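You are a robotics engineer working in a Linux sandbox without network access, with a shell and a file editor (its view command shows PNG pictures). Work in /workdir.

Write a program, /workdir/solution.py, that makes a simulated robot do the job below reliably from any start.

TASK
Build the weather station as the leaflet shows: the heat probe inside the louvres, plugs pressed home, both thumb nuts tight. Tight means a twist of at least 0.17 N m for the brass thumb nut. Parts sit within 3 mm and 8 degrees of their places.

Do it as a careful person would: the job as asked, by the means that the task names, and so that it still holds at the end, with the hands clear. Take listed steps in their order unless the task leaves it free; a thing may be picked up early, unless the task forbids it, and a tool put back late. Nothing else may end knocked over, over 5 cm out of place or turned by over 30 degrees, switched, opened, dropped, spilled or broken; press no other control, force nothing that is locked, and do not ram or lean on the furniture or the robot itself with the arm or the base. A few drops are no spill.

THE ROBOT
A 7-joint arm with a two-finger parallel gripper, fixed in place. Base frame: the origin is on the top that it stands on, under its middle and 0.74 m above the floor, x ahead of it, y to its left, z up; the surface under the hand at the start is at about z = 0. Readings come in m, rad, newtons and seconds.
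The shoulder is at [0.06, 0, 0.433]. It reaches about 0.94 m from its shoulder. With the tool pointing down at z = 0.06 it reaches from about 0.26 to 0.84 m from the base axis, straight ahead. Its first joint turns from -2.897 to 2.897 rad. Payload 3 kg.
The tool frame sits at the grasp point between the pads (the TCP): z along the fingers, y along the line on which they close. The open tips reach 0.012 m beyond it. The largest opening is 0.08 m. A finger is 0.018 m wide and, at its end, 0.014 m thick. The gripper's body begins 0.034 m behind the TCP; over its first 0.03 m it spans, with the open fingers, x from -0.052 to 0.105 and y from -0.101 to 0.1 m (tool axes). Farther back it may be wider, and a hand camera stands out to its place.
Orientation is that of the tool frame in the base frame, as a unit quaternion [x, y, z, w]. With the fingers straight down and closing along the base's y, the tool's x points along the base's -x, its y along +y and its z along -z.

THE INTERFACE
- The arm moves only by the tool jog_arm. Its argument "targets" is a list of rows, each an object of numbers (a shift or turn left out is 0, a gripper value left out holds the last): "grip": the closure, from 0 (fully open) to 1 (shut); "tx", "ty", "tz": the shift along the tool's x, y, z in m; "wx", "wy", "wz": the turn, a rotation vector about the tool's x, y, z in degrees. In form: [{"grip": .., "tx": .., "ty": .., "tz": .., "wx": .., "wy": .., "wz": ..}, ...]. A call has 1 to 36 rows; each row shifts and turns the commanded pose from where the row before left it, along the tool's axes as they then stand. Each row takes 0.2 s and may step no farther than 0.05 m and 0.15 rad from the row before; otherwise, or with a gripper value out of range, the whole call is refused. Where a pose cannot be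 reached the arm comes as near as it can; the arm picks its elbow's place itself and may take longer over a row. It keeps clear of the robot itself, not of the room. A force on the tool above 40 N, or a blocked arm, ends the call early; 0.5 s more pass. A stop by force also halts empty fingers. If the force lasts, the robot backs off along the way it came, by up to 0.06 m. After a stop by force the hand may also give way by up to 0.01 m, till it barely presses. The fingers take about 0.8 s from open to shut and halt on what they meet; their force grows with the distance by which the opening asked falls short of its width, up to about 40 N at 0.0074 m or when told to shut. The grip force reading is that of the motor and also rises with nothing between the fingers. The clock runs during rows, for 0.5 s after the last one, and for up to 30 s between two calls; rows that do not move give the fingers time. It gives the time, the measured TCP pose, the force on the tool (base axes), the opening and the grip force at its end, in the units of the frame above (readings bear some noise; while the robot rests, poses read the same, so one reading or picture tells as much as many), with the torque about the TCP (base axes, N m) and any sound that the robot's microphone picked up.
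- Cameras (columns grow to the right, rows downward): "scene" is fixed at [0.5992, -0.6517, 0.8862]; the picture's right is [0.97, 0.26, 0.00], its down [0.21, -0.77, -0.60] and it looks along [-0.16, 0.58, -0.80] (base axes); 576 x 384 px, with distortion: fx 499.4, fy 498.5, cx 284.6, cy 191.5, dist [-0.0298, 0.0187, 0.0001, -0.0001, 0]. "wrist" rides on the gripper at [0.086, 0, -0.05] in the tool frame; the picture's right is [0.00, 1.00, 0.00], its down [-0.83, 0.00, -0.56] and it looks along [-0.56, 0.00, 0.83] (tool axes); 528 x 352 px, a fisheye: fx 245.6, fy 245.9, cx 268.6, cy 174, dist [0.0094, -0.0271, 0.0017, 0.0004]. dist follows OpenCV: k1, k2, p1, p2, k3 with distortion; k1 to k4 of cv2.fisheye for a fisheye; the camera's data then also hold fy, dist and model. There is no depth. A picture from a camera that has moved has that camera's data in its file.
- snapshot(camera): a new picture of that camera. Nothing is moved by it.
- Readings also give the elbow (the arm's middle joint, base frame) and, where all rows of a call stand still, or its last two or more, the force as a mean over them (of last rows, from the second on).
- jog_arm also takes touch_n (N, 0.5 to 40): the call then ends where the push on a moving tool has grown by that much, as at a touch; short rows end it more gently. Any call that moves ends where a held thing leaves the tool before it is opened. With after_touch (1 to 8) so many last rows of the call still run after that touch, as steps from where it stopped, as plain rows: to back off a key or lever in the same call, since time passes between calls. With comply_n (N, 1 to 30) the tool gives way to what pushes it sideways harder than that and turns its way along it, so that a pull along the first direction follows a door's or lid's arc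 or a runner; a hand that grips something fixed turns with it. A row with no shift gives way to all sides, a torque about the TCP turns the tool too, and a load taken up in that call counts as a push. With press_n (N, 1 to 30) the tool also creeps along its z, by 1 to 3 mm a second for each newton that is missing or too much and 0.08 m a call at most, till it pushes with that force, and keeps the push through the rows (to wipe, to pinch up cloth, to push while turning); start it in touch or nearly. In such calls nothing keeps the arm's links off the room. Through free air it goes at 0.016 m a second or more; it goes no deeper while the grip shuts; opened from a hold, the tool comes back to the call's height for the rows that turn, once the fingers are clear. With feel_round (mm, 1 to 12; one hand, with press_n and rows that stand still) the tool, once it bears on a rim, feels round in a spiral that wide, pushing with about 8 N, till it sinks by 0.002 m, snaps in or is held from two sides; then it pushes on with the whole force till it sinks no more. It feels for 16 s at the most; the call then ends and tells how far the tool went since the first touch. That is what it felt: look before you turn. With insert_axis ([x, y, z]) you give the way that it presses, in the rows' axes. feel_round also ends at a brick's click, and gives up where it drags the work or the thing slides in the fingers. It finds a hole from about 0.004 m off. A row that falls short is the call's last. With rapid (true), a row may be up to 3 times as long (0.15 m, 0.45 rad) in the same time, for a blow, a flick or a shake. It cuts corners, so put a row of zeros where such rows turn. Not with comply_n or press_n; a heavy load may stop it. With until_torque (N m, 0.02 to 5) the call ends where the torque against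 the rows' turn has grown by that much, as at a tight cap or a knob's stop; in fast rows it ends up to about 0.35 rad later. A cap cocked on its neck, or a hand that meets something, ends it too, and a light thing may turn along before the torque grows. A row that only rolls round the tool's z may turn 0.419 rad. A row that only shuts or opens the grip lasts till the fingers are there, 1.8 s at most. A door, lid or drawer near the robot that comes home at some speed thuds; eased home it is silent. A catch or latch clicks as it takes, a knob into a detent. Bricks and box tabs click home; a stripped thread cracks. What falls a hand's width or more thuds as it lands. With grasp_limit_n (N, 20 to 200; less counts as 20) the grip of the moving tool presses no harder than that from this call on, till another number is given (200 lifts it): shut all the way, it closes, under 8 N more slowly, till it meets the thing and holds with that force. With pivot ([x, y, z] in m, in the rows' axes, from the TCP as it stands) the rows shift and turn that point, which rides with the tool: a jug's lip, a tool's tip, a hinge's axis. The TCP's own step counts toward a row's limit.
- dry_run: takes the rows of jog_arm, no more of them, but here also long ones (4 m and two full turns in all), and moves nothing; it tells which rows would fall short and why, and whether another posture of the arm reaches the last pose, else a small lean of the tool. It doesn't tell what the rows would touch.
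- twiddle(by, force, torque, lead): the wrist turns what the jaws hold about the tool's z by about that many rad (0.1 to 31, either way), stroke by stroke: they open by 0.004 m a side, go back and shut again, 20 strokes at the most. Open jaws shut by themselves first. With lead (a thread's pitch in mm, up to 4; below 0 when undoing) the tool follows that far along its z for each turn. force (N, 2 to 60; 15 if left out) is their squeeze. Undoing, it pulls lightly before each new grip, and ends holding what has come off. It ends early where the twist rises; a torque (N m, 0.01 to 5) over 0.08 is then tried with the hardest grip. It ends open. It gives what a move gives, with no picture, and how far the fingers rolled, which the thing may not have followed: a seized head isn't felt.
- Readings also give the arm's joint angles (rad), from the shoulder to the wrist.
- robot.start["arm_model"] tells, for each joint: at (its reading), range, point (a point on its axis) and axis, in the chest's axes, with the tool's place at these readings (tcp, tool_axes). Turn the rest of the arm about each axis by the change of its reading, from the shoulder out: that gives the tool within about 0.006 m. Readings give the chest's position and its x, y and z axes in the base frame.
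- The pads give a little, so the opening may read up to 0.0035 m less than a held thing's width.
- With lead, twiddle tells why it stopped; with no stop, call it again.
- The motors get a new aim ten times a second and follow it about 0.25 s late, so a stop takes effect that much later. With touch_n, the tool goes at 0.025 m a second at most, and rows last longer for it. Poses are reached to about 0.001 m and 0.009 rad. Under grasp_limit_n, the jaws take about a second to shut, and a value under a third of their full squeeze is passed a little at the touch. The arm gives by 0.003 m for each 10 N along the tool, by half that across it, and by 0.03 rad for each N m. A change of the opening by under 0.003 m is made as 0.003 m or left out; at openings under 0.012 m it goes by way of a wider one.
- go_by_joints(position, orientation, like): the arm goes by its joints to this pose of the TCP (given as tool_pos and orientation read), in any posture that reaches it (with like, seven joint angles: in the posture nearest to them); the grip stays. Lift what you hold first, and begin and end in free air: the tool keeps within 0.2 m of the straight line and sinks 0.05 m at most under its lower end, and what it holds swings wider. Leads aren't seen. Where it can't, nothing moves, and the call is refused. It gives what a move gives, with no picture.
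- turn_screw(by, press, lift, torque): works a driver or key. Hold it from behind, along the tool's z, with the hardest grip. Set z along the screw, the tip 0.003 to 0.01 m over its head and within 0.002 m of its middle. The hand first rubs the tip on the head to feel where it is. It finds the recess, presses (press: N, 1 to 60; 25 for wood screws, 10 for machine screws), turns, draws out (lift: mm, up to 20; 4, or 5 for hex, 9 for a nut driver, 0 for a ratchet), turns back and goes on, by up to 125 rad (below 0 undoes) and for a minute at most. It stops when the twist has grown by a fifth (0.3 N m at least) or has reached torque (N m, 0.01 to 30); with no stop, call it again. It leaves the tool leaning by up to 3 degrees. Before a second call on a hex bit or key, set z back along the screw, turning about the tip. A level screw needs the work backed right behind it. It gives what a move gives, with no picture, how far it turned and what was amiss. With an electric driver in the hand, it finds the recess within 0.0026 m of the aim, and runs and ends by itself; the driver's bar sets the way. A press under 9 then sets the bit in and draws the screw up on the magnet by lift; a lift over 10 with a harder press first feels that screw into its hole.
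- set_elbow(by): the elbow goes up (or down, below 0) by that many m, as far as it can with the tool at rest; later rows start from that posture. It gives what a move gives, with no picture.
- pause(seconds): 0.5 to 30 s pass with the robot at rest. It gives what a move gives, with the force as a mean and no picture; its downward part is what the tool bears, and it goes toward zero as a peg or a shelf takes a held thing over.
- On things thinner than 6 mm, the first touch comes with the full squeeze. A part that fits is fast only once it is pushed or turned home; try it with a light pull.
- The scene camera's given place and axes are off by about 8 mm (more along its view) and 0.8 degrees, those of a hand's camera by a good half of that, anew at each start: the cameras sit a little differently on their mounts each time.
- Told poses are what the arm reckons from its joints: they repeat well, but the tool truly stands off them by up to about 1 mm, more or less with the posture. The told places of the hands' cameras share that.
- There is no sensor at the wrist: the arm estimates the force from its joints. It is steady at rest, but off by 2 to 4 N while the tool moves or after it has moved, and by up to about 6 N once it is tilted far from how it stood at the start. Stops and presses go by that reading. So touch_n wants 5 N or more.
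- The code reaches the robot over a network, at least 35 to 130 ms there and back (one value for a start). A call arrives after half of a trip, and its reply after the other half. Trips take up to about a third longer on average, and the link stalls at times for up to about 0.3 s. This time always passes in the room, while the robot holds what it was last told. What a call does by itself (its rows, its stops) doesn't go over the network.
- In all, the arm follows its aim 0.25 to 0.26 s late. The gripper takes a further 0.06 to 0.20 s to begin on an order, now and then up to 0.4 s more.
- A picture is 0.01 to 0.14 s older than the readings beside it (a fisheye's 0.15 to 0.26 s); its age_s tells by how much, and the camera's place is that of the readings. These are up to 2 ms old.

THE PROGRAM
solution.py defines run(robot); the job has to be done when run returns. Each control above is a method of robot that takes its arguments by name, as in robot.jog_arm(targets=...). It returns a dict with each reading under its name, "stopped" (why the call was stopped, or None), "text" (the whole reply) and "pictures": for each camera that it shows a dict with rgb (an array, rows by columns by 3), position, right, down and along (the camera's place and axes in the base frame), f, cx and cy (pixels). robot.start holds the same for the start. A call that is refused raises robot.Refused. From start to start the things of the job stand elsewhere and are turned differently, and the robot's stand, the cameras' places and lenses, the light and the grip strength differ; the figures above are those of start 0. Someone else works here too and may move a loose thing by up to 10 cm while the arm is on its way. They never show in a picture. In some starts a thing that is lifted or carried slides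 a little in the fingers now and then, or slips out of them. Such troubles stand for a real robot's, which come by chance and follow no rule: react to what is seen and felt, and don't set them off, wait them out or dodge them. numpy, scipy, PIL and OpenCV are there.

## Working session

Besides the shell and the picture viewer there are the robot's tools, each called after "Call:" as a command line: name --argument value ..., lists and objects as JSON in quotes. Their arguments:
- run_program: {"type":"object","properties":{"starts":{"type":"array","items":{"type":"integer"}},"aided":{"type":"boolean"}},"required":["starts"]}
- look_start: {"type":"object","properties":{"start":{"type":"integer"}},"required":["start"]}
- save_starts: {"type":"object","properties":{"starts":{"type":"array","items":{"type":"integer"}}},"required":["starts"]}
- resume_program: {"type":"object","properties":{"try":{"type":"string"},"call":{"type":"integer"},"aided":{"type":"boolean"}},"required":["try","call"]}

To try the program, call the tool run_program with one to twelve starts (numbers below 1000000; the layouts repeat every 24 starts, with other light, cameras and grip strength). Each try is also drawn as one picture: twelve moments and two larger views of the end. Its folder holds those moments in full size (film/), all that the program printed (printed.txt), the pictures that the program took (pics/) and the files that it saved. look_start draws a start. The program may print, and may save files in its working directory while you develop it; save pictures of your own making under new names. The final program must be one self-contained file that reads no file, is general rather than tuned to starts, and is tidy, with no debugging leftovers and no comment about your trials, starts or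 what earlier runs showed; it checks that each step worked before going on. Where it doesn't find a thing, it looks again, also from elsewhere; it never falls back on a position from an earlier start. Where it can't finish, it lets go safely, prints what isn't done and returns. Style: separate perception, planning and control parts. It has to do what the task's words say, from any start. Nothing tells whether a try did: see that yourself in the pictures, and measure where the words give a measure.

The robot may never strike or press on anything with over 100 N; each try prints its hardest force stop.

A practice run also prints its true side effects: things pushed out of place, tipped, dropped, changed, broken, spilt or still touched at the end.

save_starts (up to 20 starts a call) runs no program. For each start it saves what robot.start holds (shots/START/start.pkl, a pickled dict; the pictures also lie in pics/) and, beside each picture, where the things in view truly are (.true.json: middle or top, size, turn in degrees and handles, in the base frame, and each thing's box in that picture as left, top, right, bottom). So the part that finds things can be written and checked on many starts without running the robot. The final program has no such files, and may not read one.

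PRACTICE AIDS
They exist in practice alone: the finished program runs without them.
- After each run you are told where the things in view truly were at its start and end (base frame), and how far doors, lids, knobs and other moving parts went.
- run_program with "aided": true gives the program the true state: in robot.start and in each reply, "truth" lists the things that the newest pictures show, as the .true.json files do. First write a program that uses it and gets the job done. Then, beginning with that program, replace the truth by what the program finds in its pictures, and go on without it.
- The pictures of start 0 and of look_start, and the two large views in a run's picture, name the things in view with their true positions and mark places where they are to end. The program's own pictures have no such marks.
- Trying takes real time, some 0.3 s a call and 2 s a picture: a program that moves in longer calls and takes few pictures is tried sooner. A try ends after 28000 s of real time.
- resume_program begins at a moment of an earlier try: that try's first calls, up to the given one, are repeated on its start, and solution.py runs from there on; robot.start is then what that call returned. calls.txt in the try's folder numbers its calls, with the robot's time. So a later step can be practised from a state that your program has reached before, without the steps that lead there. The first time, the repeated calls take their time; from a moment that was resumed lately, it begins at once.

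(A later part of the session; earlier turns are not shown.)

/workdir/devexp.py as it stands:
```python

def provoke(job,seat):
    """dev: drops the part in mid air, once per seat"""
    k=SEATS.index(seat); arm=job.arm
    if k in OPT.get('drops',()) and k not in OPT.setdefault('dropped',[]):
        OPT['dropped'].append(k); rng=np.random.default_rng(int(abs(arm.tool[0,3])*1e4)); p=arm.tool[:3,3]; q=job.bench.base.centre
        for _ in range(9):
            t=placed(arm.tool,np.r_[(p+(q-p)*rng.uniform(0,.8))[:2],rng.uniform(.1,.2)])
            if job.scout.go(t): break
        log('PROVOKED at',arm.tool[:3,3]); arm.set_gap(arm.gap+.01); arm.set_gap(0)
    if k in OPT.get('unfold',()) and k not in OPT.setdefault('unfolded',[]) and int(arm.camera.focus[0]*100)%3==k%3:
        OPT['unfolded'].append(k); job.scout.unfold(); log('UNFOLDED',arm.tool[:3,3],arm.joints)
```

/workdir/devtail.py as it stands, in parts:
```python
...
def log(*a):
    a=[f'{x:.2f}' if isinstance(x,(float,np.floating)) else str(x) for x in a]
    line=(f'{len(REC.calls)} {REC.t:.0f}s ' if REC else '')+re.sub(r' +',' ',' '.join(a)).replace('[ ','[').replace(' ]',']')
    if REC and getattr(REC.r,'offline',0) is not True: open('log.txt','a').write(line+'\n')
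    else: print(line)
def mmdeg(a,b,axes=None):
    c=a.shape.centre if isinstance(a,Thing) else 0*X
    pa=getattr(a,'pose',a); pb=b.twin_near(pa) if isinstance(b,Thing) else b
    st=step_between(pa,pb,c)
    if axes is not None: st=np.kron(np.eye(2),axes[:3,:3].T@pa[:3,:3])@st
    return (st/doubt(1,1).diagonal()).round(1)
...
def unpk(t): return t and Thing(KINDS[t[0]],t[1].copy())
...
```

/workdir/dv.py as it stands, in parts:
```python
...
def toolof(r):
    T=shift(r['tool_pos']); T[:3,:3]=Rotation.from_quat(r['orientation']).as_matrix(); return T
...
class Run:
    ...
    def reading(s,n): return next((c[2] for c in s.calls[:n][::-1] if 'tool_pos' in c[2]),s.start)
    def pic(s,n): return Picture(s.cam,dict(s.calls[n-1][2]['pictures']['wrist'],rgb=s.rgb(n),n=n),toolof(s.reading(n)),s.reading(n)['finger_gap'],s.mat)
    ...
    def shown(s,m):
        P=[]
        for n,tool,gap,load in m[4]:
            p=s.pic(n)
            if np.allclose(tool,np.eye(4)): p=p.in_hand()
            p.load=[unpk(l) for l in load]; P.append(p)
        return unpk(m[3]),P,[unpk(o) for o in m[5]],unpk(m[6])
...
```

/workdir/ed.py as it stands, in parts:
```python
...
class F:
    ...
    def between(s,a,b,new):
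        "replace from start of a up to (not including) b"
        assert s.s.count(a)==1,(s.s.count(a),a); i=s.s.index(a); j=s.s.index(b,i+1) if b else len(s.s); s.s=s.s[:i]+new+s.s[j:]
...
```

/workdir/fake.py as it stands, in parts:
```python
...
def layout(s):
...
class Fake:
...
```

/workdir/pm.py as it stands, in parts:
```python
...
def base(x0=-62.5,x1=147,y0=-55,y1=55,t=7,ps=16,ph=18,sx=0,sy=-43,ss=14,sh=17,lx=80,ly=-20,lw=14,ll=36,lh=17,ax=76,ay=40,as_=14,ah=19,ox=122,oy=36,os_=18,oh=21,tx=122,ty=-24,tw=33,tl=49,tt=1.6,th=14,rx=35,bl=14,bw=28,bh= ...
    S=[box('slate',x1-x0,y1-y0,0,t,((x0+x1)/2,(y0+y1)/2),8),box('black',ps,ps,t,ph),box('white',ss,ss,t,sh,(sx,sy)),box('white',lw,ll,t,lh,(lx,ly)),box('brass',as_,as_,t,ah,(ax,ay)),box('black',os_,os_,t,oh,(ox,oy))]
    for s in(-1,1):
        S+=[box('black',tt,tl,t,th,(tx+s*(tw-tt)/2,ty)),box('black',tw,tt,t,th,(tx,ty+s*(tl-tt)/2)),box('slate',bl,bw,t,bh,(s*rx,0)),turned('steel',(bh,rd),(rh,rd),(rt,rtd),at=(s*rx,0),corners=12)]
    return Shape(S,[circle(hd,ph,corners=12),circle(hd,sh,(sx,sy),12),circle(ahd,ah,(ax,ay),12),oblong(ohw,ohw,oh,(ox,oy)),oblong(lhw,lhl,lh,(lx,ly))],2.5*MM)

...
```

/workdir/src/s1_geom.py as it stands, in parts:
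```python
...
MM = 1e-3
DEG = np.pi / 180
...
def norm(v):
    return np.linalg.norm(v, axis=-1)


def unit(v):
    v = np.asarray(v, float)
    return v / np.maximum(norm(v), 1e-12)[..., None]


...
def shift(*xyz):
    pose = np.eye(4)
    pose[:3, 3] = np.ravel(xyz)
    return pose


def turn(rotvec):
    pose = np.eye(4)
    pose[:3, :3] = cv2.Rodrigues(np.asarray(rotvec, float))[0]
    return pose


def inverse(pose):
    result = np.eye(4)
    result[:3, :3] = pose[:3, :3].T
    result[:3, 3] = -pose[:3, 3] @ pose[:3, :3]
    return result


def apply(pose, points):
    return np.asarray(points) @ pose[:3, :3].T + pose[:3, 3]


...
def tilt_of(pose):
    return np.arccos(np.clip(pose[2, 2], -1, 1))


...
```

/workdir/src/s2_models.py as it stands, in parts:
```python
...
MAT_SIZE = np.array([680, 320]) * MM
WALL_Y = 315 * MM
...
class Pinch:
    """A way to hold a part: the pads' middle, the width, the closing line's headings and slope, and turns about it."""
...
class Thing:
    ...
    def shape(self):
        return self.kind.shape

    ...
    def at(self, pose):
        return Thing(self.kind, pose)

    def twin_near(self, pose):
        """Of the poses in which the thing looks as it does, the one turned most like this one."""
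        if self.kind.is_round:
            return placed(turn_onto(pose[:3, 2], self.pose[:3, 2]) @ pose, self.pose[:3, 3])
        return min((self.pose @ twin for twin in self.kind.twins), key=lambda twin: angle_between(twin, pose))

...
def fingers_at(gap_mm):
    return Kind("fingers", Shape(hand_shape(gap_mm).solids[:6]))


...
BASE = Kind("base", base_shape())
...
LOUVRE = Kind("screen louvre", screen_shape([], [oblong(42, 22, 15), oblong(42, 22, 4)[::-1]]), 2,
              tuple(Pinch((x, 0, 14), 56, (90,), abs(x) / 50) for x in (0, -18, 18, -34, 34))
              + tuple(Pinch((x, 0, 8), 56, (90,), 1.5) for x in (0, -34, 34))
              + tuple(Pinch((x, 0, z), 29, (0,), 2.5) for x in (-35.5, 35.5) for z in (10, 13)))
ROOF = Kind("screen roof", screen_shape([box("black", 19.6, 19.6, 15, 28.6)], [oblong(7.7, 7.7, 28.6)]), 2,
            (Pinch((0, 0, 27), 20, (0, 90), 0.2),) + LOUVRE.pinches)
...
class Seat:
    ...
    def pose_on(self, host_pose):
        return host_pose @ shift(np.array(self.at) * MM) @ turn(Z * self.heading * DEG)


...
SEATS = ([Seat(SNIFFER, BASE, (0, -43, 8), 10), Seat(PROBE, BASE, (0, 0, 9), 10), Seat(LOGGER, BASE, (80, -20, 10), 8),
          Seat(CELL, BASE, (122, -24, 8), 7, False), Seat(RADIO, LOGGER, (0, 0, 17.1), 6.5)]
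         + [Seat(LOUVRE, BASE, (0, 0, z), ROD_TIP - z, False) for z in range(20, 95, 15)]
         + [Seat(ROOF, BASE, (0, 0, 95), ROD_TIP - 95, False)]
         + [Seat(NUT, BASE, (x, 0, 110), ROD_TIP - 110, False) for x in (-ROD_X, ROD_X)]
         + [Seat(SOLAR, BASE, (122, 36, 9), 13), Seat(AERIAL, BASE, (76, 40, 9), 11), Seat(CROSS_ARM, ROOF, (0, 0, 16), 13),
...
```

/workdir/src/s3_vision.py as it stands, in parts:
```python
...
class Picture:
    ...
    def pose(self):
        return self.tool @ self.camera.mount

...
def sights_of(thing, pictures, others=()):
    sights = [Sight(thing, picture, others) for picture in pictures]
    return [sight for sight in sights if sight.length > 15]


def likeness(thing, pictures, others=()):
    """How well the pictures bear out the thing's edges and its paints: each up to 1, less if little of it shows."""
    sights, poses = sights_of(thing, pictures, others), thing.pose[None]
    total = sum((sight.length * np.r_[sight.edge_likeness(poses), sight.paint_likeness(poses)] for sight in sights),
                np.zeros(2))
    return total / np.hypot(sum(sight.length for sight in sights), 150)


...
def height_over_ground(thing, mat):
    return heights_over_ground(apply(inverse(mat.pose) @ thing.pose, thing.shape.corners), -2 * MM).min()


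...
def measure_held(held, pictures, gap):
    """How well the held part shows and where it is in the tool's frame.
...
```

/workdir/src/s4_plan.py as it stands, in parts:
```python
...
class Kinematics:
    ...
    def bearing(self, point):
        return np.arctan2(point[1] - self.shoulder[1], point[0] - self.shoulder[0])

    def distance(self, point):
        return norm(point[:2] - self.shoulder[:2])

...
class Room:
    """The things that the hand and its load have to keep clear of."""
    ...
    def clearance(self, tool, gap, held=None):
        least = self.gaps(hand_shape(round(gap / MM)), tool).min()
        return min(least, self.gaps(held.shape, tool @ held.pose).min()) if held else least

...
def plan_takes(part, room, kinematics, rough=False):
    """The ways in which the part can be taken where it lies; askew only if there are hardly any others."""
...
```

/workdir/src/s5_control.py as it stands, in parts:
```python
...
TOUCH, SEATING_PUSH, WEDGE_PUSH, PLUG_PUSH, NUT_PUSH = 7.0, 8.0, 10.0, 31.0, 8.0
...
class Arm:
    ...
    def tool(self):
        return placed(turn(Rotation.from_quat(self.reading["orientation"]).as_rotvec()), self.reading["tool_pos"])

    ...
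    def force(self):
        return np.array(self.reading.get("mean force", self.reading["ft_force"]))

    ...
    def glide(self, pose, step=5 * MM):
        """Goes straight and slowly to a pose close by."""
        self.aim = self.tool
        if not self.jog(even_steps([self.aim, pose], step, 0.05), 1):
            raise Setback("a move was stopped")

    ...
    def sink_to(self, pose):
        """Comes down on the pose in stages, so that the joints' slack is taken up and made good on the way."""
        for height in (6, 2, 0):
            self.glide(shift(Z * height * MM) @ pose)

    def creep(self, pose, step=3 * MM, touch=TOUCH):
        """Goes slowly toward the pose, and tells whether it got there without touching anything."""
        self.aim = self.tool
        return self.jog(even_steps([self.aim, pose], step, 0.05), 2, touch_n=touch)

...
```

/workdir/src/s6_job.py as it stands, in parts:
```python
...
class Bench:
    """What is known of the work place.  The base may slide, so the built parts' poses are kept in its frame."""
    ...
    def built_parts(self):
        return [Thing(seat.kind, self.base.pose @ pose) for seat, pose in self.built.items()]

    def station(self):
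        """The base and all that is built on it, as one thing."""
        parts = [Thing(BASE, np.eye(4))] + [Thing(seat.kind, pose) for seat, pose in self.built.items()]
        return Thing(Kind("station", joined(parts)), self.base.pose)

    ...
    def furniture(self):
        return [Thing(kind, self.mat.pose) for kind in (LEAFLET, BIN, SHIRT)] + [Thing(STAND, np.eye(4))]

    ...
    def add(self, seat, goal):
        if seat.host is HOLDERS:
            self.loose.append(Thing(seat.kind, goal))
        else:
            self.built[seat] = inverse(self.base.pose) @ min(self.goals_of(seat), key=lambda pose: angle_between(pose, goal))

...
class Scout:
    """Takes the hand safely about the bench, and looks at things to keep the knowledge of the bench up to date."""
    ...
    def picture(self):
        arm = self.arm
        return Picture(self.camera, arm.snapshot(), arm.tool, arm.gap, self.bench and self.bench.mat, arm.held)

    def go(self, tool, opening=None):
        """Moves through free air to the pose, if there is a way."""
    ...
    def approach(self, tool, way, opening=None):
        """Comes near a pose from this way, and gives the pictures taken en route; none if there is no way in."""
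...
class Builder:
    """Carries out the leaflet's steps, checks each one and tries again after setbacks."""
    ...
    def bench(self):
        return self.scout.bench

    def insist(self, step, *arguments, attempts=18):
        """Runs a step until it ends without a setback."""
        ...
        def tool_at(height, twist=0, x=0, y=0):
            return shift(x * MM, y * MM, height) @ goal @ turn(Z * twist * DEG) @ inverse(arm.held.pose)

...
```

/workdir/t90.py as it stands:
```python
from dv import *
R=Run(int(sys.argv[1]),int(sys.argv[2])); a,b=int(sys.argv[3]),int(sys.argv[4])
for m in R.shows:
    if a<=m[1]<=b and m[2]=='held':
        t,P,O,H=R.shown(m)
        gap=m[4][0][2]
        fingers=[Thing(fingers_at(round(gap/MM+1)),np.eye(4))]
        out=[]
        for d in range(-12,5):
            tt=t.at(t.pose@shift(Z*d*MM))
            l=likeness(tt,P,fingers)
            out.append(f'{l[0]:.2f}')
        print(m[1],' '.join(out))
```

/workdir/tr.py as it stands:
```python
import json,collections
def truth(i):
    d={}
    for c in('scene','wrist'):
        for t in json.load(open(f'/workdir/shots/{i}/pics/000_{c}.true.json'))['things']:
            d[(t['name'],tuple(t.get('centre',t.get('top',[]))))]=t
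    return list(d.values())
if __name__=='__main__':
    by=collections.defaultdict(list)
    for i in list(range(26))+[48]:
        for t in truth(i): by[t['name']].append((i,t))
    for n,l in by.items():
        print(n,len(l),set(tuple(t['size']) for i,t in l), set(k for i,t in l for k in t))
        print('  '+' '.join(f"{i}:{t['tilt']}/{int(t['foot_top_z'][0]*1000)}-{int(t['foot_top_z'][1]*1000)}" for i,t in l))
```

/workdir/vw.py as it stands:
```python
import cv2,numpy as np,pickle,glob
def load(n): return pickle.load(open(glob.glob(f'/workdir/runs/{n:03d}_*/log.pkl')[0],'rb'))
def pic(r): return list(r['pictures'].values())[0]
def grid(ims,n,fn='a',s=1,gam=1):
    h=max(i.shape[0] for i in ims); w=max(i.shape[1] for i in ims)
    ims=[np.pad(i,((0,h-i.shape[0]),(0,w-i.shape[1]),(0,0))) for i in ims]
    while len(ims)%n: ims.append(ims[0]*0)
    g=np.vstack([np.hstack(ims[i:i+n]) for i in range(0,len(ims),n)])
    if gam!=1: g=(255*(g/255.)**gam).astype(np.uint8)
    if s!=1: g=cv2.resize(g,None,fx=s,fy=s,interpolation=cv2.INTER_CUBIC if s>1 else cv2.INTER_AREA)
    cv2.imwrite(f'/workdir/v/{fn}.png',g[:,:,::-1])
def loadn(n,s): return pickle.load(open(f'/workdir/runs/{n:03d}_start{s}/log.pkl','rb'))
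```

View /workdir/v/a.png

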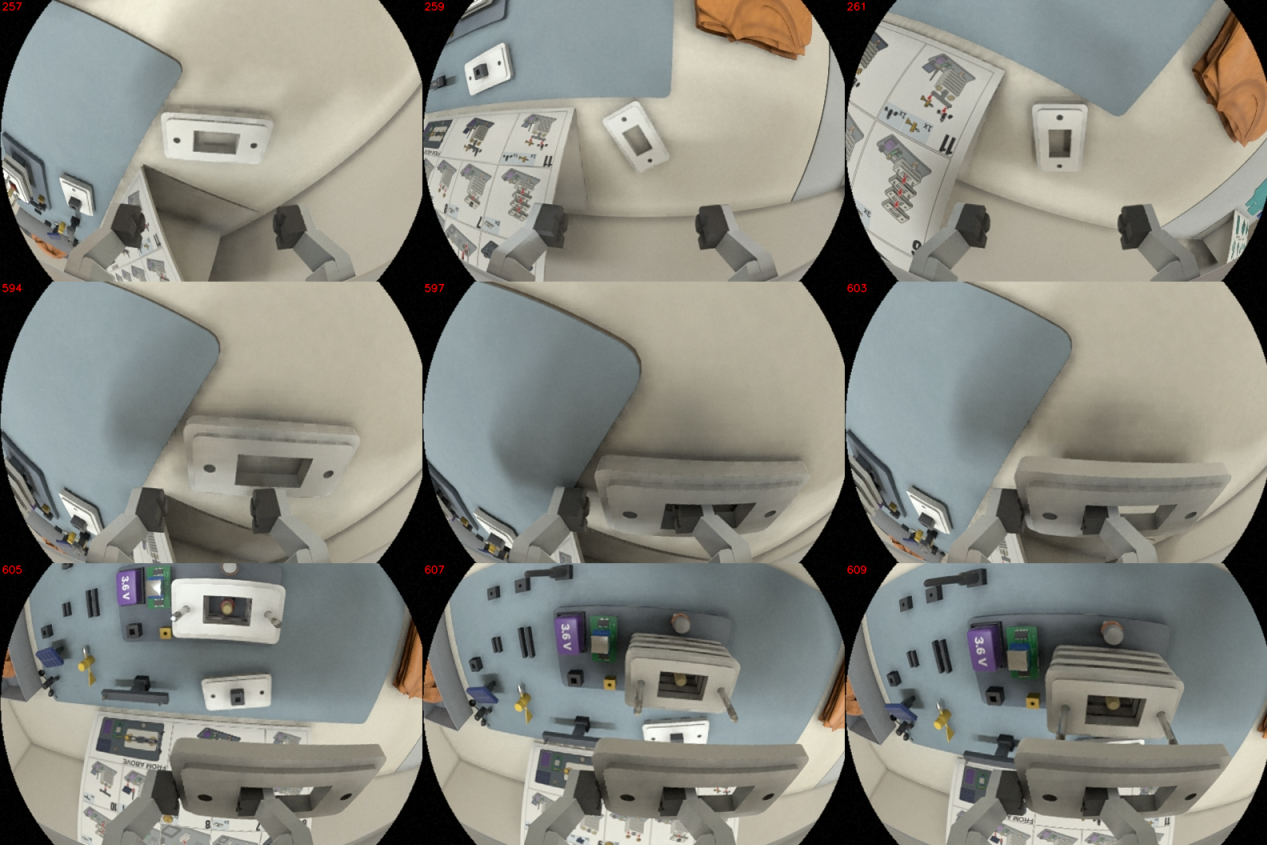

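```bash
cd /workdir && grep -n "^def screen_shape" -A12 src/s2*.py; cat ed.py; python - <<'EOF'
import glob,pickle,numpy as np,os
# forces and heights at the three sink_to glides before each first creep of an entry
from dv import *
rows=[]
for d in sorted(glob.glob('runs/02[013]_*')):
    if not os.path.exists(d+'/rec.pkl'): continue
    R=Run(int(d[5:8]),int(d.split('start')[-1])); seen=set(); step=None; prev=None
    for l in open(d+'/log.txt'):
        w=l.split()
        if '=====' in l: step=w[3]
        if len(w)>2 and w[2]=='poke' and int(w[0]) not in seen:
            n=int(w[0]); seen.add(n)
            if R.calls[n-5][0]=='snapshot':
                F=[R.calls[k][2]['ft_force'][2] for k in (n-6,n-4,n-3,n-2)]
                h=float(l.split('[')[1].split(']')[0].split()[2]); rows.append((max(F[1:]),d[5:],step,n,np.round(F),h,SEATS[int(step)].entry))
rows.sort(key=lambda r:-r[0]); print(len(rows))
for r in rows[:14]: print(r)
print([r for r in rows if r[5]>r[6]+1.5])
EOF
```

```text
145:def screen_shape(solids, rims):
146-    """A louvre plate with its feet and rod holes, and with these further solids and rims."""
147-    plate = [box("white", 100, 56, 4, 12, radius=6), box("white", 90, 46, 12, 15, radius=5)]
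148-    feet = [box("white", 14, 28, 0, 4, (x, 0)) for x in (-ROD_X, ROD_X)]
149-    holes = [circle(6.2, z, (x, 0), 12)[::way] for x in (-ROD_X, ROD_X) for z, way in ((15, 1), (0, -1))]
150-    return Shape(plate + feet + solids, holes + rims, 2 * MM)
151-
152-
153-def cell_shape():
154-    levels = [(2.8 * (1 - np.cos(angle)), 2.8 * (1 - np.sin(angle))) for angle in np.linspace(0.15, np.pi / 2, 4)]
155-    levels += [(22 - z, inset) for z, inset in levels[::-1]]
156-    return Shape([Solid("purple", [oblong(28 - 2 * inset, 44 - 2 * inset, z, radius=2.8 - inset)
157-                                   for z, inset in levels])])
import glob
class F:
    def __init__(s,k): s.f=glob.glob(f'/workdir/src/s{k}*.py')[0] if isinstance(k,int) else k; s.s=open(s.f).read()
    def __enter__(s): return s
    def __call__(s,a,b):
        assert s.s.count(a)==1,(s.s.count(a),a); s.s=s.s.replace(a,b)
    def between(s,a,b,new):
        "replace from start of a up to (not including) b"
        assert s.s.count(a)==1,(s.s.count(a),a); i=s.s.index(a); j=s.s.index(b,i+1) if b else len(s.s); s.s=s.s[:i]+new+s.s[j:]
    def __exit__(s,e,*a):
        if not e: open(s.f,'w').write(s.s)
462
(30.9, '023_start162', '14', 933, array([-3.,  1., 14., 31.]), 20.93, 11)
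(26.7, '023_start152', '14', 763, array([-0.,  0., 11., 27.]), 19.88, 11)
(25.4, '023_start152', '14', 730, array([ 1.,  2., 12., 25.]), 18.85, 11)
(9.7, '023_start152', '14', 737, array([ 2.,  1.,  2., 10.]), 9.72, 11)
(4.5, '020_start124', '13', 703, array([2., 3., 2., 4.]), 10.22, 13)
(3.6, '023_start152', '14', 750, array([0., 1., 4., 2.]), 10.62, 11)
(3.3, '021_start163', '5', 204, array([2., 1., 3., 2.]), 95.08, 103)
(3.2, '021_start163', '1', 82, array([1., 2., 3., 3.]), 4.68, 10)
(3.2, '023_start162', '14', 981, array([-3., -1.,  3.,  0.]), 13.44, 11)
(3.1, '021_start150', '15', 680, array([2., 1., 2., 3.]), 7.52, 13)
(3.0, '021_start163', '2', 114, array([4., 2., 3., 3.]), 2.73, 8)
(3.0, '021_start163', '9', 370, array([2., 2., 3., 1.]), 34.82, 43)
(2.8, '020_start124', '3', 183, array([2., 1., 3., 2.]), 3.16, 7)
(2.7, '020_start137', '17', 888, array([1., 1., 2., 3.]), 7.17, 12)
[(30.9, '023_start162', '14', 933, array([-3.,  1., 14., 31.]), 20.93, 11), (26.7, '023_start152', '14', 763, array([-0.,  0., 11., 27.]), 19.88, 11), (25.4, '023_start152', '14', 730, array([ 1.,  2., 12., 25.]), 18.85, 11), (3.2, '023_start162', '14', 981, array([-3., -1.,  3.,  0.]), 13.44, 11), (1.6, '023_start160', '4', 207, array([2., 2., 1., 2.]), 8.53, 6.5)]
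```

```bash
cd /workdir && awk '$1>=700 && $1<=800' runs/023_start152/log.txt | grep -v " base 0" | cut -c1-140; python t90.py 23 152 700 770
```

```text
700 1524s  ~ ['heard: snap']
700 1524s  s -0.6/19
705 1532s ===== 14 stub aerial real 3210 cpu 199
705 1532s plan 484
709 1546s take cost 0.75 w 8 open 20 lean 20 pitch 20 at [0. 0. 52.]
709 1546s seen 0.96 0.55 [1. -0.4 -0.4 0.1 0.1 0.] 
712 1552s seen 0.96 0.51 [0.1 0.2 -0.1 0. -0. -0.] 
716 1556s shut 7.20
718 1558s held [0.32 0.31 0.2 0.21 -0. 0.19] [0.1 -0.1 0.1 0.1 0.3 0.]
718 1558s escape [0.19 -0.47 0.1] [-0.85 0.67 -0.42 2.13 0.41 0.79 -0.28]
720 1562s UNFOLDED [0.17 -0.41 0.3] [-1.26 -0.16 -0.04 2.64 -0.02 0.67 0.02]
724 1568s held [0.28 0.22 0.22 0.17 0.14 0.17] [0.2 -0. 0.2 0. 0.5 0.]
726 1571s held [0.22 0.15 -0.1 -0.06 0.01 -0.08] [0. 0.1 0. 0.2 -0.1 0.1]
730 1577s poke [0.01 1.31 18.85] 0.35
730 1577s poke [0.01 1.31 18.85] 0.35
733 1580s held [0.25 0.16 0.05 -0.23 -0.11 -0.13] [0.1 -0.1 0. 0.6 -0. 0.2]
737 1585s poke [0.1 1.14 9.72] 0.56
738 1586s  s -1.5/3
739 1588s  s -1.7/6
740 1589s  s -1.8/9
741 1590s  s -1.9/12
743 1593s poke [0.28 1.4 9.42] 0.25
746 1595s held [0.22 0.15 -0.12 -0.2 -0.04 -0.06] [0. -0.1 0. 0.5 0. 0.2]
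750 1601s poke [-0.37 -0.63 10.62] 0.32
751 1602s  s -0.4/1
752 1604s  s -0.7/4
753 1605s  s -0.9/7
754 1606s  s -0.8/10
756 1608s poke [-0.69 -0.73 10.62] 0.43
759 1611s held [0.2 0.18 -0.05 -0.04 -0.04 -0.13] [-0. 0.1 -0. -0.1 -0. -0.]
763 1616s poke [2.26 -0.89 19.88] 0.35
763 1616s poke [2.26 -0.89 19.88] 0.35
766 1619s held [0.24 0.24 0.08 -0.32 0.04 -0.05] [0. -0. 0. 0.3 0.1 0.1]
770 1625s poke [0.23 0.06 10.08] 0.11
770 1625s feel
771 1635s  ~ ['heard: snap']
771 1635s poke [1.22 0.68 8.4] 1.36
771 1635s poke [1.22 0.68 8.4] 1.36
773 1639s ===== 15 cross arm real 3482 cpu 213
773 1639s plan 22
777 1645s take cost 0.44 w 14 open 26 lean 0 pitch 0 at [0. 0. 39.]
777 1645s seen 0.97 0.72 [1.2 -0.2 -0.8 -0. 0.1 0.1] 
780 1650s seen 0.87 0.61 [-0. -0. 0. -0. 0.1 0.] 
784 1655s shut 13.60
786 1657s held [0.64 0.53 0.55 0.57 0.59 0.53] [0.2 -0.1 -0.2 0.3 0.3 -0.1]
790 1664s held [0.65 0.58 0.56 0.54 -0.1 0.61] [-0.4 -0.1 -0.2 0.2 -0.3 0.1]
790 1664s host 0.66 [0. 0. 0.1 -0. -0.1 0.2]
792 1667s held [0.58 0.55 0.51 0.52 0.56 0.53] [-0.1 0. 0.1 -0.2 0. 0.]
792 1667s host 0.65 [0.2 -0. -0.5 0.2 -0.3 0.1]
796 1674s poke [0.27 -0.28 8.3] 0.20
796 1674s poke [0.27 -0.28 8.3] 0.20
797 1676s poke [0.66 0.09 1.4] 0.20
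798 1677s  s 1.3/4
799 1678s  s 1.2/6
800 1680s  s 0.9/9
718 0.32 0.35 0.36 0.45 0.42 0.36 0.35 0.35 0.35 0.34 0.35 0.32 0.32 0.31 0.30 0.31 0.31
724 0.23 0.27 0.27 0.35 0.34 0.29 0.30 0.30 0.29 0.29 0.31 0.30 0.28 0.28 0.27 0.28 0.28
726 0.20 0.21 0.22 0.27 0.25 0.24 0.23 0.24 0.24 0.24 0.25 0.24 0.22 0.23 0.23 0.21 0.23
733 0.22 0.23 0.27 0.30 0.30 0.28 0.27 0.26 0.25 0.27 0.27 0.27 0.25 0.25 0.23 0.24 0.26
746 0.28 0.30 0.31 0.29 0.31 0.27 0.27 0.24 0.25 0.25 0.23 0.23 0.22 0.21 0.19 0.21 0.22
759 0.18 0.20 0.24 0.27 0.27 0.25 0.24 0.22 0.22 0.22 0.23 0.22 0.21 0.21 0.20 0.19 0.20
766 0.27 0.29 0.29 0.30 0.32 0.33 0.31 0.29 0.30 0.28 0.29 0.26 0.25 0.25 0.23 0.25 0.25
```

```bash
cd /workdir && cat > t93.py <<'EOF'
from dv import *
from multiprocessing import Pool
def one(a):
    run,st=a; R=Run(run,st); out=[]
    for m in R.shows:
        if m[2]=='held':
            t,P,O,H=R.shown(m); gap=m[4][0][2]; fingers=[Thing(fingers_at(round(gap/MM+1)),np.eye(4))]
            if t.kind in (LOUVRE,ROOF): continue
            up=toolof(R.reading(m[4][0][0]))[2,:3]
            ds=np.arange(-14,5); s=[likeness(t.at(shift(up*d*MM)@t.pose),P,fingers)[0] for d in ds]
            out.append((run,st,m[1],t.kind.name,s))
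    return out
jobs=[(int(d.split('/')[-1][:3]),int(d.split('start')[-1])) for d in sorted(glob.glob('runs/02[013]_*')) if os.path.exists(d+'/rec.pkl')]
with Pool(4) as p: A=sum(p.map(one,jobs,1),[])
pickle.dump(A,open('slides.pkl','wb')); print(len(A))
for r in A:
    s=np.array(r[4]); k=s.argmax()
    if s[k]-s[14]>0.045 and abs(k-14)>2: print(*r[:4],k-14,f'{s[14]:.2f} {s[k]:.2f}')
EOF
nproc; time python t93.py
```

```text
2
995
23 152 718 stub aerial -9 0.32 0.45
23 152 724 stub aerial -9 0.28 0.36
23 152 746 stub aerial -10 0.22 0.30
23 152 759 stub aerial -8 0.21 0.26
23 152 766 stub aerial -7 0.25 0.32
23 158 174 cell pack -8 0.66 0.78
23 162 914 stub aerial -10 0.32 0.43
23 162 920 stub aerial -10 0.26 0.33
23 162 922 stub aerial -10 0.24 0.32
23 162 929 stub aerial -10 0.24 0.32
23 162 936 stub aerial -8 0.24 0.30
23 162 943 stub aerial -10 0.23 0.30
23 162 950 stub aerial -10 0.23 0.34
23 162 959 stub aerial -9 0.24 0.32
23 162 968 stub aerial -8 0.21 0.28
23 162 992 stub aerial -11 0.15 0.23
real	0m52.802s
user	1m42.494s
sys	0m0.965s
```

```bash
cd /workdir && awk '$1>=170 && $1<=190' runs/023_start158/log.txt | grep -v " base 0" | cut -c1-140; python - <<'EOF'
import pickle,numpy as np
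A=pickle.load(open('slides.pkl','rb'))
g=sorted([(max(r[4][:12])-r[4][14],r[:4]) for r in A if not (r[3]=='stub aerial' and r[1] in(152,162))],reverse=True)
for x in g[:8]: print(round(x[0],3),x[1])
EOF
```

```text
170 319s held [0.71 0.65 0.54 0.56 0.62 0.63] [0.2 -0. 0.3 0.1 -0.2 0.3]
174 327s held [0.66 0.61 0.51 0.55 0.62 0.58] [-0. -0.1 0.2 -0.2 -0. 0.1]
176 329s held [0.64 0.65 0.52 0.55 0.64 0.06] [-4.1 0. 3.2 0.4 -0.1 -1.4]
180 335s poke [0.73 0.81 2.37] 0.19
180 335s poke [0.73 0.81 2.37] 0.19
181 337s poke [0.22 0.45 -2.03] 0.19
182 338s  s -3.3/-3
183 339s  s -4.3/-2
184 341s  s -5.1/0
187 344s after 0.61 [0.3 -0. -0.1 -0. 0. -0.] 
187 344s ===== 4 radio module real 758 cpu 83
187 344s plan 68
0.116 (23, 158, 174, 'cell pack')
0.032 (23, 152, 162, 'cell pack')
0.021 (23, 158, 170, 'cell pack')
0.018 (23, 152, 160, 'cell pack')
0.004 (23, 164, 151, 'cell pack')
0.003 (20, 143, 1003, 'smoke sniffer')
-0.001 (23, 158, 176, 'cell pack')
-0.004 (20, 143, 893, 'smoke sniffer')
```

```bash
cd /workdir && python - <<'EOF'
from ed import F
with F(2) as r:
    r("""              + tuple(Pinch((x, 0, z), 29, (0,), 2.5) for x in (-35.5, 35.5) for z in (10, 13)))""",
      """              + tuple(Pinch((x, 0, z), 29, (0,), cost) for x in (-35.5, 35.5)
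                      for z, cost in ((10, 2.5), (13, 2.5), (16.5, 4))))""")
with F(3) as r:
    r("""    It most likely sits firm.  Else it has rather slid down or up than swivelled or slid in any other way.
""","""    It most likely sits firm.  Else it has rather slid down or up than swivelled or slid in any other way.
    If it hardly shows in any of these places, it is looked for farther down.
""")
    r("""    score, seen = max(finds, key=lambda entry: entry[0])
    log("held\"""","""    score, seen = max(finds, key=lambda entry: entry[0])
    if score < 0.4:
        lower = [seen.at(shift(-up * drop * MM) @ seen.pose) for drop in range(3, 15)]
        finds = [(score, seen)] + [(likeness(low, last, fingers)[0] - 0.06, low) for low in lower]
        score, seen = max(finds, key=lambda entry: entry[0])
    log("held\"""")
with F(4) as r:
    r("""        return shift(turn(Z * kinematics.bearing(tool[:3, 3]))[:3, :3] @ [outward, 0, rise]) @ tool
""","""        off_wall = (1 - slant) * 20 * MM * room.mat.pose[:3, 1]
        return shift(turn(Z * kinematics.bearing(tool[:3, 3]))[:3, :3] @ [outward, 0, rise] + off_wall) @ tool
""")
with F(5) as r:
    r.between("    def sink_to(self, pose):","    def creep(",'''    def sink_to(self, pose):
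        """Comes down on the pose in stages, which takes up the joints' slack, and tells whether the way was free."""
        limit = max(self.force[2], 0) + SEATING_PUSH
        for height in (6, 2, 0):
            self.glide(shift(Z * height * MM) @ pose)
            if self.force[2] > limit:
                return False
        return True

''')
with F(6) as r:
    r.between("    def approach(self","        if any(self.go(shift(way * back",'''    def approach(self, tool, way, opening=None):
        """Comes near a pose from this way, and gives the pictures taken en route; none if there is no way in.

        If a plate in the hand hides the station, one more picture is taken from farther aside.
        """
        arm, room, pictures = self.arm, self.bench.room(), []
        for aside in (30, 130):
            views = [shift(way * (75 + more) * MM) @ tool @ shift(-60 * MM, side * MM, 0)
                     for more in (0, 30, 60) for side in (aside, -aside)]
            views = [view for view in views if room.clearance(view, opening or arm.gap, arm.held) > 12 * MM]
            if any(self.go(view, opening) for view in views[:3]):
                pictures.append(self.picture())
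            has_plate = arm.held and arm.held.kind in (LOUVRE, ROOF)
            if not has_plate or sum(sight.length for sight in sights_of(self.bench.station(), pictures)) > 500:
                break
            log("hidden", aside)  #DEV
''')
    r("""        A round plug swivels in the pads all too easily, so it first only pokes, and its pin's taper leads it in.
""","""        A round plug swivels in the pads all too easily, so it first only pokes, and its pin's taper leads it in.
        A part that lands too early has slid down in the fingers by that much.
""")
    r("""            arm.sink_to(tool_at(entry + 3 * MM, *nudge))
""","""            if not arm.sink_to(tool_at(entry + 3 * MM, *nudge)):
                slide = arm.tool[2, 3] - tool_at(entry)[2, 3]
                log("EARLY", slide / MM)  #DEV
                arm.held = arm.held.at(shift(-slide * arm.tool[2, :3]) @ arm.held.pose)
                continue
""")
with F('fake.py') as r:
    r("Scout.picture=lambda s:1;","dv.sights_of=lambda *a:[]; Scout.picture=lambda s:1;")
EOF
python t92.py 2>&1 | head -10 | cut -c1-60,150-230; cat pl.sh; cat > t94.py <<'EOF'
from dv import *
for run,st,n in ((23,152,718),(23,162,914),(23,162,920),(23,162,922),(23,162,1085)):
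    R=Run(run,st); m=[m for m in R.shows if m[1]==n and m[2]=='held'][0]; t=unpk(m[3])
    s,h=measure_held(t,[R.pic(n)],m[4][0][2]); print(s,mmdeg(t,h,np.eye(4)))
EOF
python t94.py
```

```text
[('screen louvre', array([0.43, 0.32, 0.01]))] 0.37911984343 -0.58 -3.65]
 [ 2.86  1.73  2.86  3.04  2.86  3.12  2.08]]
cost 11.91 w 67 open 79 lean -0 pitch -0 at [ 0. -0. 12.] [ 16, -0.95]]), array([0.])) 0.002610651157018029 True
cost 12.35 w 67 open 79 lean -0 pitch -0 at [ 0. -0. 16.] [ 17, -0.95]]), array([0.])) 0.002610651157018029 True
cost 13.28 w 67 open 79 lean 0 pitch 0 at [ 0. -0. 12.] [ 0.,  2.02]]), array([0.])) 0.002610651157018029 True
cost 13.72 w 67 open 79 lean 0 pitch 0 at [ 0. -0. 16.] [ 0.,  2.02]]), array([0.])) 0.002610651157018029 True
cost 12.31 w 67 open 73 lean -0 pitch -0 at [ 0. -0. 12.] [ 16, -0.95]]), array([0.])) 0.002610651157018029 True
cost 12.75 w 67 open 73 lean -0 pitch -0 at [ 0. -0. 16.] [ 17, -0.95]]), array([0.])) 0.002610651157018029 True
cost 13.68 w 67 open 73 lean 0 pitch 0 at [ 0. -0. 12.] [ 0.,  2.02]]), array([0.])) 0.002610651157018029 True
cost 14.12 w 67 open 73 lean 0 pitch 0 at [ 0. -0. 16.] [ 0.,  2.02]]), array([0.])) 0.002610651157018029 True
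#!/bin/bash
# plan-only run of layouts
printf '%s\n' "$@" | xargs -P${PAR:-2} -I{} sh -c 'timeout ${TMO:-280} python -u fake.py {} quick=0 blind=1 > /tmp/p{}.txt 2>&1'
for l in "$@"; do echo -n "$l: "; awk '/=====/{st=$4} /SETBACK/{$1=$2=$3=""; printf "[%s%s]", st, substr($0,3,28)} /set down/{printf "(sd%s)",st} /FAKE: short/{printf "S%s",st} /Error|Not done|END/{printf " %s", $0}' /tmp/p$l.txt | cut -c1-330; echo; done
held [0.33 0.29 0.29 0.29 0.29 0.3 0.36 0.39 0.3 0.29 0.26 0.24 0.22] [-3. -0. 8.5 0. 0.2 0.]
0.3894750850734241 [-3.  -0.   8.5  0.   0.2  0. ]
held [0.33 0.29 0.29 0.28 0.29 0.3 0.3 0.32 0.36 0.36 0.33 0.31 0.27] [-3.4 0. 9.4 -0. 0.1 -0.]
0.364945709643139 [-3.4  0.   9.4 -0.   0.1 -0. ]
held [0.28 0.23 0.24 0.25 0.26 0.29 0.29 0.28 0.3 0.27 0.23 0.2 0.17] [-3.4 -0. 9.4 0.4 0.2 0.1]
0.29928772512247614 [-3.4 -0.   9.4  0.4  0.2  0.1]
held [0.24 0.18 0.19 0.2 0.22 0.25 0.25 0.26 0.28 0.24 0.23 0.2 0.18] [-3.3 -0.1 9.5 0.3 -0. 0.1]
0.2752419664506508 [-3.3 -0.1  9.5  0.3 -0.   0.1]
held [0.51 0.49 0.39 0.39 0.31 0.37] [0. 0. -0. 0. -0. -0.]
0.5088842511943928 [ 0.  0. -0.  0. -0. -0.]
```

```bash
cd /workdir && (timeout 250 python -u fake.py 18 quick=7 stop=9 > /tmp/f1.txt 2>&1 & PAR=1 TMO=250 ./pl.sh 18; wait); tail -32 /tmp/f1.txt | cut -c1-130
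```

```text
18:  482 774s END real 100 cpu 101

4 4s take cost 1.14 w 56 open 68 lean 0 pitch 0 at [0. 0. 14.]
4 4s seen 1.08 0.73 [-0. 0. 0.1 -0.1 -0. -0.] 
7 8s seen 1.14 0.77 [0. -0. -0.1 0. -0. 0.] 
8 8s shut 55.31
10 10s held [0.76 0.74 0.71 0.71 0.71 0.71] [0.1 0. -0. -0. 0. -0.]
14 17s held [0.72 0.7 0.67 0.67 0.67 0.67] [0. -0. -0. -0. 0. -0.]
14 17s base 0.66 [-0.1 0. 0.2 -0. 0.1 0.]
16 19s held [0.75 0.73 0.7 0.7 0.7 0.7] [-0. 0. 0. -0. -0. -0.]
16 19s base 0.69 [-0. -0. 0. 0. 0. -0.]
20 22s poke [-0.16 -0. 65.] 0.00
20 22s poke [-0.16 -0. 65.] 0.00
21 25s poke [-0.06 0. 20.97] 0.00
24 27s base 0.76 [0.1 -0. -0.3 0. -0.1 -0.]
24 27s after 0.65 [0.1 0. -0.1 0.2 -0. -0.] 
24 27s ===== 8 screen louvre real 13 cpu 14
24 27s plan 82
28 34s take cost 2.67 w 56 open 68 lean 0 pitch 0 at [-34. 0. 14.]
28 34s seen 1.03 0.75 [0.1 -0. -0.1 0. 0. -0.] 
31 37s seen 1.10 0.79 [-0. 0. 0. -0. -0. 0.] 
32 38s shut 55.31
34 40s held [0.76 0.74 0.71 0.71 0.33 0.11] [0.1 0. -0. 0. -0.1 -0.]
38 45s held [0.79 0.77 0.74 0.74 0.36 0.15] [0. -0. -0. -0. 0. -0.]
38 45s base 0.78 [0.1 0. 0.2 -0. -0. 0.]
40 47s held [0.78 0.76 0.73 0.73 0.33 0.19] [-0. -0. 0. -0. -0. 0.]
40 47s base 0.79 [0. -0. -0. -0. 0. -0.]
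44 51s poke [0.08 -0.01 50.] 0.00
44 51s poke [0.08 -0.01 50.] 0.00
45 53s poke [0.02 0. 10.5] 0.00
48 55s base 0.82 [0. -0. -0. 0. 0. -0.]
48 55s after 0.72 [-0.2 0. 0.2 0.1 0.1 -0.] 
48 55s ===== 9 screen louvre real 20 cpu 21
48 55s END real 20 cpu 21
```

```bash
cd /workdir && for f in src/s*.py; do awk -v f=${f:5:1} 'length>120 && !/#DEV/{print f":"NR":"$0}' $f; done
```

```text
2:45:        """Directions all round in the thing's frame, and what points up in the end if it is let go with each of them up."""
2:76:        return np.array([(rest @ twin)[2, :3] for rest in self.rests["upright"] + self.rests["stable"] for twin in self.twins])
2:105:        return self.at(self.twin_near(turn(Z * np.arctan2(self.pose[1, 2], self.pose[0, 2])) @ turn(Y * tilt_of(self.pose))))
2:119:    return Shape([Solid(solid.paint, apply(thing.pose, solid.rings) / MM) for thing in things for solid in thing.shape.solids],
2:211:                                for side in (-1, 1) for paint, inner, outer in (("black", 0, 8.9), ("white", 8.9, 14.1))]))
2:254:CROSS_ARM = Kind("cross arm", Shape([square_peg(), box("black", 14, 14, 13, 37.5), box("grey", 107.6, 14, 37.5, 46.5)] + [
2:272:               in ((PROBE, ROUND_HOLDERS), (AERIAL, ROUND_HOLDERS), (SOLAR, SQUARE_HOLDERS), (CROSS_ARM, SQUARE_HOLDERS))}
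2:277:STAND = Kind("stand", Shape([box("black", 360, 382, 66, 103, (-30, 50)), turned("white", (0, 170), (380, 150), at=(40, 0))],
2:301:         + [Seat(SOLAR, BASE, (122, 36, 9), 13), Seat(AERIAL, BASE, (76, 40, 9), 11), Seat(CROSS_ARM, ROOF, (0, 0, 16), 13),
2:302:            Seat(VANE, CROSS_ARM, (46, 0, 46.5), 12, False, 180), Seat(CUP_WHEEL, CROSS_ARM, (-46, 0, 46.5), 12, False)])
2:306:            for kind, holders in HOLDERS_FOR.items() for holder in holders for heading in range(0, 360 // kind.symmetry, 90)]
3:10:    "white": (222, 214, 203, 0.2), "grey": (68, 68, 70, 0.35), "black": (52, 53, 54, 0.4), "steel": (125, 121, 116, 0.55),
3:176:        tones[..., 0] = np.clip(tones[..., 0] - cv2.resize(np.float32(light), tuple(self.camera.size)), darkest, brightest)
3:191:        """From 1 where a pixel surely shows this paint to -1 where it surely does not.  Black takes on the table's hue."""
3:265:        return self.picture.camera.pixels(np.float32(points) @ seen[:, :3, :3].transpose(0, 2, 1) + seen[:, None, :3, 3])
3:374:    bases = [climb(Thing(BASE, mat.pose @ shift(X * along) @ BASE_ON_MAT), pictures, doubt((16, 14, 3), (0.01, 0.01, 2)),
3:383:    return fit(climb(Thing(OPEN_PADS, np.eye(4)), pictures, doubt(5, 0.3), rounds=6, tries=400), pictures, doubt(5, 0.6))
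3:567:    faults = 2 * max(overlap(thing, others) - 0.2, 0) + 0.05 * max(-height_over_ground(thing, pictures[0].mat) / MM - 3, 0)
3:589:    """The merit and the exact pose of a loose part that is roughly known; standing in a holder or lying flat is likeliest."""
3:606:                  + [other.shape.distance(apply(inverse(other.pose) @ thing.pose, thing.shape.cloud)).min() for other in others])
3:616:    """The cell pack turned so that its print lies where the pictures show it; its box looks the same four ways round."""
3:648:    finds = [rated(fit(held, pictures, firm, fingers, (6, 4, 3, 2, 2)), 0), rated(fit(sunk, last, firm, fingers, (3, 2, 2)), 0.02)]
3:671:    nuts = [fit(seated.at(shift(Z * height * MM) @ seated.pose), pictures, doubt((1.2, 1.2, 2), 0.5), others, (7, 5, 3, 2))
3:685:    finds = [fit(guess, pictures, doubt((3, 3, 0.8), (0.12, 0.12, 1.5)), others, (7, 5, 4, 3, 2, 2)) for guess in guesses]
4:62:        low, high = np.clip(joints, *(self.limits[0] + [[0], [0.06]])), np.clip(joints, *(self.limits[1] - [[0.06], [0]]))
4:70:            steps = (rates @ np.linalg.solve(rates.transpose(0, 2, 1) @ rates + 5e-4 * np.eye(6), errors[..., None]))[..., 0]
4:109:        """The posture in which the arm ends if it passes through these poses from this posture, or None if it cannot."""
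4:173:        return spots[np.argsort(0.3 * np.abs(norm(spots[:, :2] - kinematics.shoulder[:2]) - 0.48) - np.minimum(space, 0.13))]
4:178:    """The tool's pose in a part's frame, and the part's width between the pads.  In a rough grasp the part may swivel."""
4:206:    gaps = np.min([[solid.distance(cloud).min() for solid in hand_shape(width + spare).solids[:10]] for spare in (1.4, 12)], 0)
4:212:    """All proper ways to hold a part.  From the side it may also be held by the fingertips, as it must be when it lies."""
4:217:                tool = (shift(np.array(pinch.point) * MM) @ turn(X * pinch.slope * DEG) @ turn(Z * (heading + flip) * DEG)
4:229:    for offset, heading, roll, pitch, back in itertools.product(offsets, range(0, 360, 20), (-20, 0, 20), (-20, 0, 20, 40), (6, 10)):
4:303:    """Costs and tool poses for letting a held part go over the origin: low, and so that it comes to lie well upright."""
4:326:    """Tool poses for laying the held part on a free spot, best first.  Should it topple, its top is to be within reach."""
4:332:        return pose_costs([(tool, gap) for tool in tools], lambda tool, gap: room.crowding(tool, gap, Z), room, kinematics)
4:334:    options = [(cost, turn(Z * heading * DEG) @ tool) for cost, tool in layings(held, gap) for heading in range(0, 360, 30)]
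4:374:        outward = np.clip(np.clip(distance, 0.22 + 0.08 * slant, 0.8 - 0.08 * slant) - distance, -slant * rise, slant * rise)
4:380:                      kinematics.roll(tool, posture), split_turn(tool)[1]] for tool, posture in ((a, joints), (b, None))]
4:393:        if clear([start, up], min(margins[0], 3 * MM), gaps[0]) and clear([over, end], min(margins[1], 3 * MM), gaps[1]):
4:401:    """Easy poses, each with its natural posture, to which the joints can turn evenly with hand and load in the clear."""
5:30:    """Moves the robot.  It keeps the latest readings, the pose last asked for and, in the tool's frame, what is held."""
5:148:        """Slides the held part round on the rim that it bears on, and presses it down with this force where it sinks."""
5:189:        """Grips a nut, turns it slowly for one stroke or up to this twist, and opens.  Gives the twist and the angle."""
6:51:        return [seat for seat in PARKINGS if seat.kind is part.kind and not overlap(part.at(self.goals_of(seat)[0]), self.loose)]
6:57:            self.built[seat] = inverse(self.base.pose) @ min(self.goals_of(seat), key=lambda pose: angle_between(pose, goal))
6:62:        bench.base, bench.loose = self.base, [part for part in self.loose if part.kind in [seat.kind for seat in SEATS[step:]]]
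6:69:        return [kind for kind in SEARCH_ORDER for _ in range(sum(seat.kind is kind for seat in SEATS) - known.count(kind))]
6:175:        pictures += self.look(bench.base.centre - 0.03 * Z, (-70, 56, 0.24), (20, 50, 0.24), (100, 70, 0.24), (170, 56, 0.24))
6:225:        """Looks for a missing part around this place and then all over the table, and looks closely at each likely find."""
6:282:        """The nut that was put on last, as seen from these tool poses, or None.  The station is found anew without it."""
6:355:        """Takes a part for the seat.  If none lies so that it can be put there, it or a neighbour is laid out anew first."""
6:392:            return take.cost + sum(norm(take.tool[:3, 3] - tool[:3, 3]) < 3 * MM and angle_between(take.tool, tool) < 0.45
6:570:        """Runs a nut down its rod by strokes until it sits on the roof and takes the twist; False if it is not there."""
```

```bash
cd /workdir && cat > t95.py <<'EOF'
"""stress: shove one part up to 10 cm toward furniture, then do its step blind"""
from fake import *
import dv,io,contextlib,signal
seed=int(sys.argv[1]); T=float(sys.argv[2]); rng=np.random.default_rng(seed); t0=time.time()
def near(kind,p): return min([l for l in R.L if l.kind is kind],key=lambda l:norm(l.centre-p))
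dv.sights_of=lambda *a:[type('S',(),{'length':999})]; Scout.picture=lambda s:1; Scout.track_station=lambda s,p,roam=0:bool(p); Scout.locate_seat=lambda s,seat,goal,p:goal; Scout.locate_held=lambda s,p:True; Scout.is_seated=lambda s,seat,p:True
Scout.take_stock=lambda s,p:None; Builder.tighten=lambda s,seat:True; Fake.snapshot=lambda s,camera:dict(pictures={'wrist':s.start['pictures']['wrist']})
def search(s,kind,place,distance,reach):
    t=near(kind,place); return (1,t.at(t.pose.copy()))
Scout.search=search
def confirm(s,part,p): part.pose=near(part.kind,part.centre).twin_near(part.pose)
Builder.confirm=confirm
def case(lay,step,sd):
    global R
    rng=np.random.default_rng(sd); R=Fake(lay); built={}; rng.shuffle(R.L)
    for i,q in enumerate(SEATS[:step]):
        t=[l for l in R.L if l.kind is q.kind and l not in built.values()][0]; t.pose=q.pose_on(R.base.pose if q.host is BASE else [l for l in R.L if l.kind is q.host][0].pose); built[q]=t
    seat=SEATS[step]; t=[l for l in R.L if l.kind is seat.kind and l not in built.values()][0]
    b=Bench(R.mat); b.built={q:inverse(R.base.pose)@u.pose for q,u in built.items()}; b.loose=[u.at(u.pose.copy()) for u in R.L if u not in built.values() and u is not t]
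    room=b.room(); P=t.pose; best=None; fr=Room(b.mat,b.furniture()+b.built_parts())
    for k in range(30):
        t.pose=shift(*unit(rng.normal(size=2))*rng.uniform(.05,.1),0)@P@turn(Z*rng.uniform(-.6,.6)); t.pose[2,3]-=height_over_ground(t,R.mat)
        c=apply(t.pose,t.shape.cloud); m=apply(inverse(b.mat.pose),c); on=np.all(np.abs(m[:,:2])<MAT_SIZE/2,1)
        if on.any()!=on.all() or m[:,1].max()>WALL_Y-.02 or cKDTree(room.points[::3,:2]).query(c[::5,:2])[0].min()<.02: continue
        d=fr.tree.query(t.centre+Z*.06)[0]
        if best is None or d<best[0]: best=(d,t.pose.copy())
    if not best or best[0]>.115: return None
    t.pose=best[1]; b.loose.append(t.at(t.pose.copy())); B=Builder(R); B.scout.bench=b; out=io.StringIO(); where=apply(inverse(b.mat.pose),t.centre)
    try:
        with contextlib.redirect_stdout(out): B.insist(B.mount,seat,0,attempts=5)
        res='ok'
    except Setback as e: res='FAIL '+str(e)
    return f'{lay} {step} {sd} {seat.kind.name} {where[:2].round(3)} d{best[0]:.3f} {res} sb{out.getvalue().count("SETBACK")}'
if len(sys.argv)>3: print(case(*map(int,sys.argv[3:6])))
else:
  while time.time()-t0<T:
    r=case(int(rng.integers(24)),int(rng.choice([0,2,3,4,9,9,10,10,12,16,17])),int(rng.integers(1000)))
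    if r: print(r,flush=True)
EOF
ls shots | tr '\n' ' '; (timeout 330 python t95.py 1 270 > /tmp/s1.txt 2>&1 & timeout 330 python t95.py 2 270 > /tmp/s2.txt 2>&1; wait); cat /tmp/s1.txt /tmp/s2.txt | grep -c " ok "; cat /tmp/s1.txt /tmp/s2.txt | grep -v " ok " | cut -c1-150 | tail -40
```

```text
0 1 10 103 11 12 13 14 15 16 17 18 19 2 20 21 22 23 24 25 26 27 28 29 3 30 31 34 35 36 37 38 4 40 42 48 5 50 55 58 6 60 62 64 66 7 79 8 82 86 88 9 90 116
23 17 894 cup wheel [0.27 0.19] d0.064 FAIL there is no way to it sb5
6 17 763 cup wheel [0.31 0.07] d0.060 FAIL there is no way to it sb5
9 17 366 cup wheel [0.27 0.2 ] d0.057 FAIL there is no way to it sb5
1 17 808 cup wheel [0.31 0.12] d0.062 FAIL there is no way to it sb5
```

```bash
cd /workdir && cat >> t95.py <<'EOF'
if len(sys.argv)>6:
    t=[l for l in R.L if l.kind is SEATS[int(sys.argv[4])].kind][0]; K=R.kin; b=Bench(R.mat); room=b.room()
    print('  dist',K.distance(t.centre),tilt_of(t.pose)/DEG,'takes w/o station',len(plan_takes(t,room,K)),len(plan_takes(t,room,K,rough=True)),'orig',K.distance([l for l in layout(int(sys.argv[3]))[1] if l.kind is t.kind][0].centre))
EOF
for c in "23 17 894" "6 17 763" "9 17 366" "1 17 808"; do python t95.py 0 0 $c 1 | tail -2; done
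```

```text
23 17 894 cup wheel [0.27 0.19] d0.064 FAIL there is no way to it sb5
  dist 0.8906457770950156 0.0 takes w/o station 0 0 orig 0.8357328999147994
6 17 763 cup wheel [0.31 0.07] d0.060 FAIL there is no way to it sb5
  dist 0.8618852702593953 0.0 takes w/o station 16 2 orig 0.8359183034244435
9 17 366 cup wheel [0.27 0.2 ] d0.057 FAIL there is no way to it sb5
  dist 0.8550012311356134 0.0 takes w/o station 0 0 orig 0.8339194265635019
1 17 808 cup wheel [0.31 0.12] d0.062 FAIL there is no way to it sb5
  dist 0.8393355391571581 1.7075472925031877e-06 takes w/o station 26 12 orig 0.7884926442269453
```

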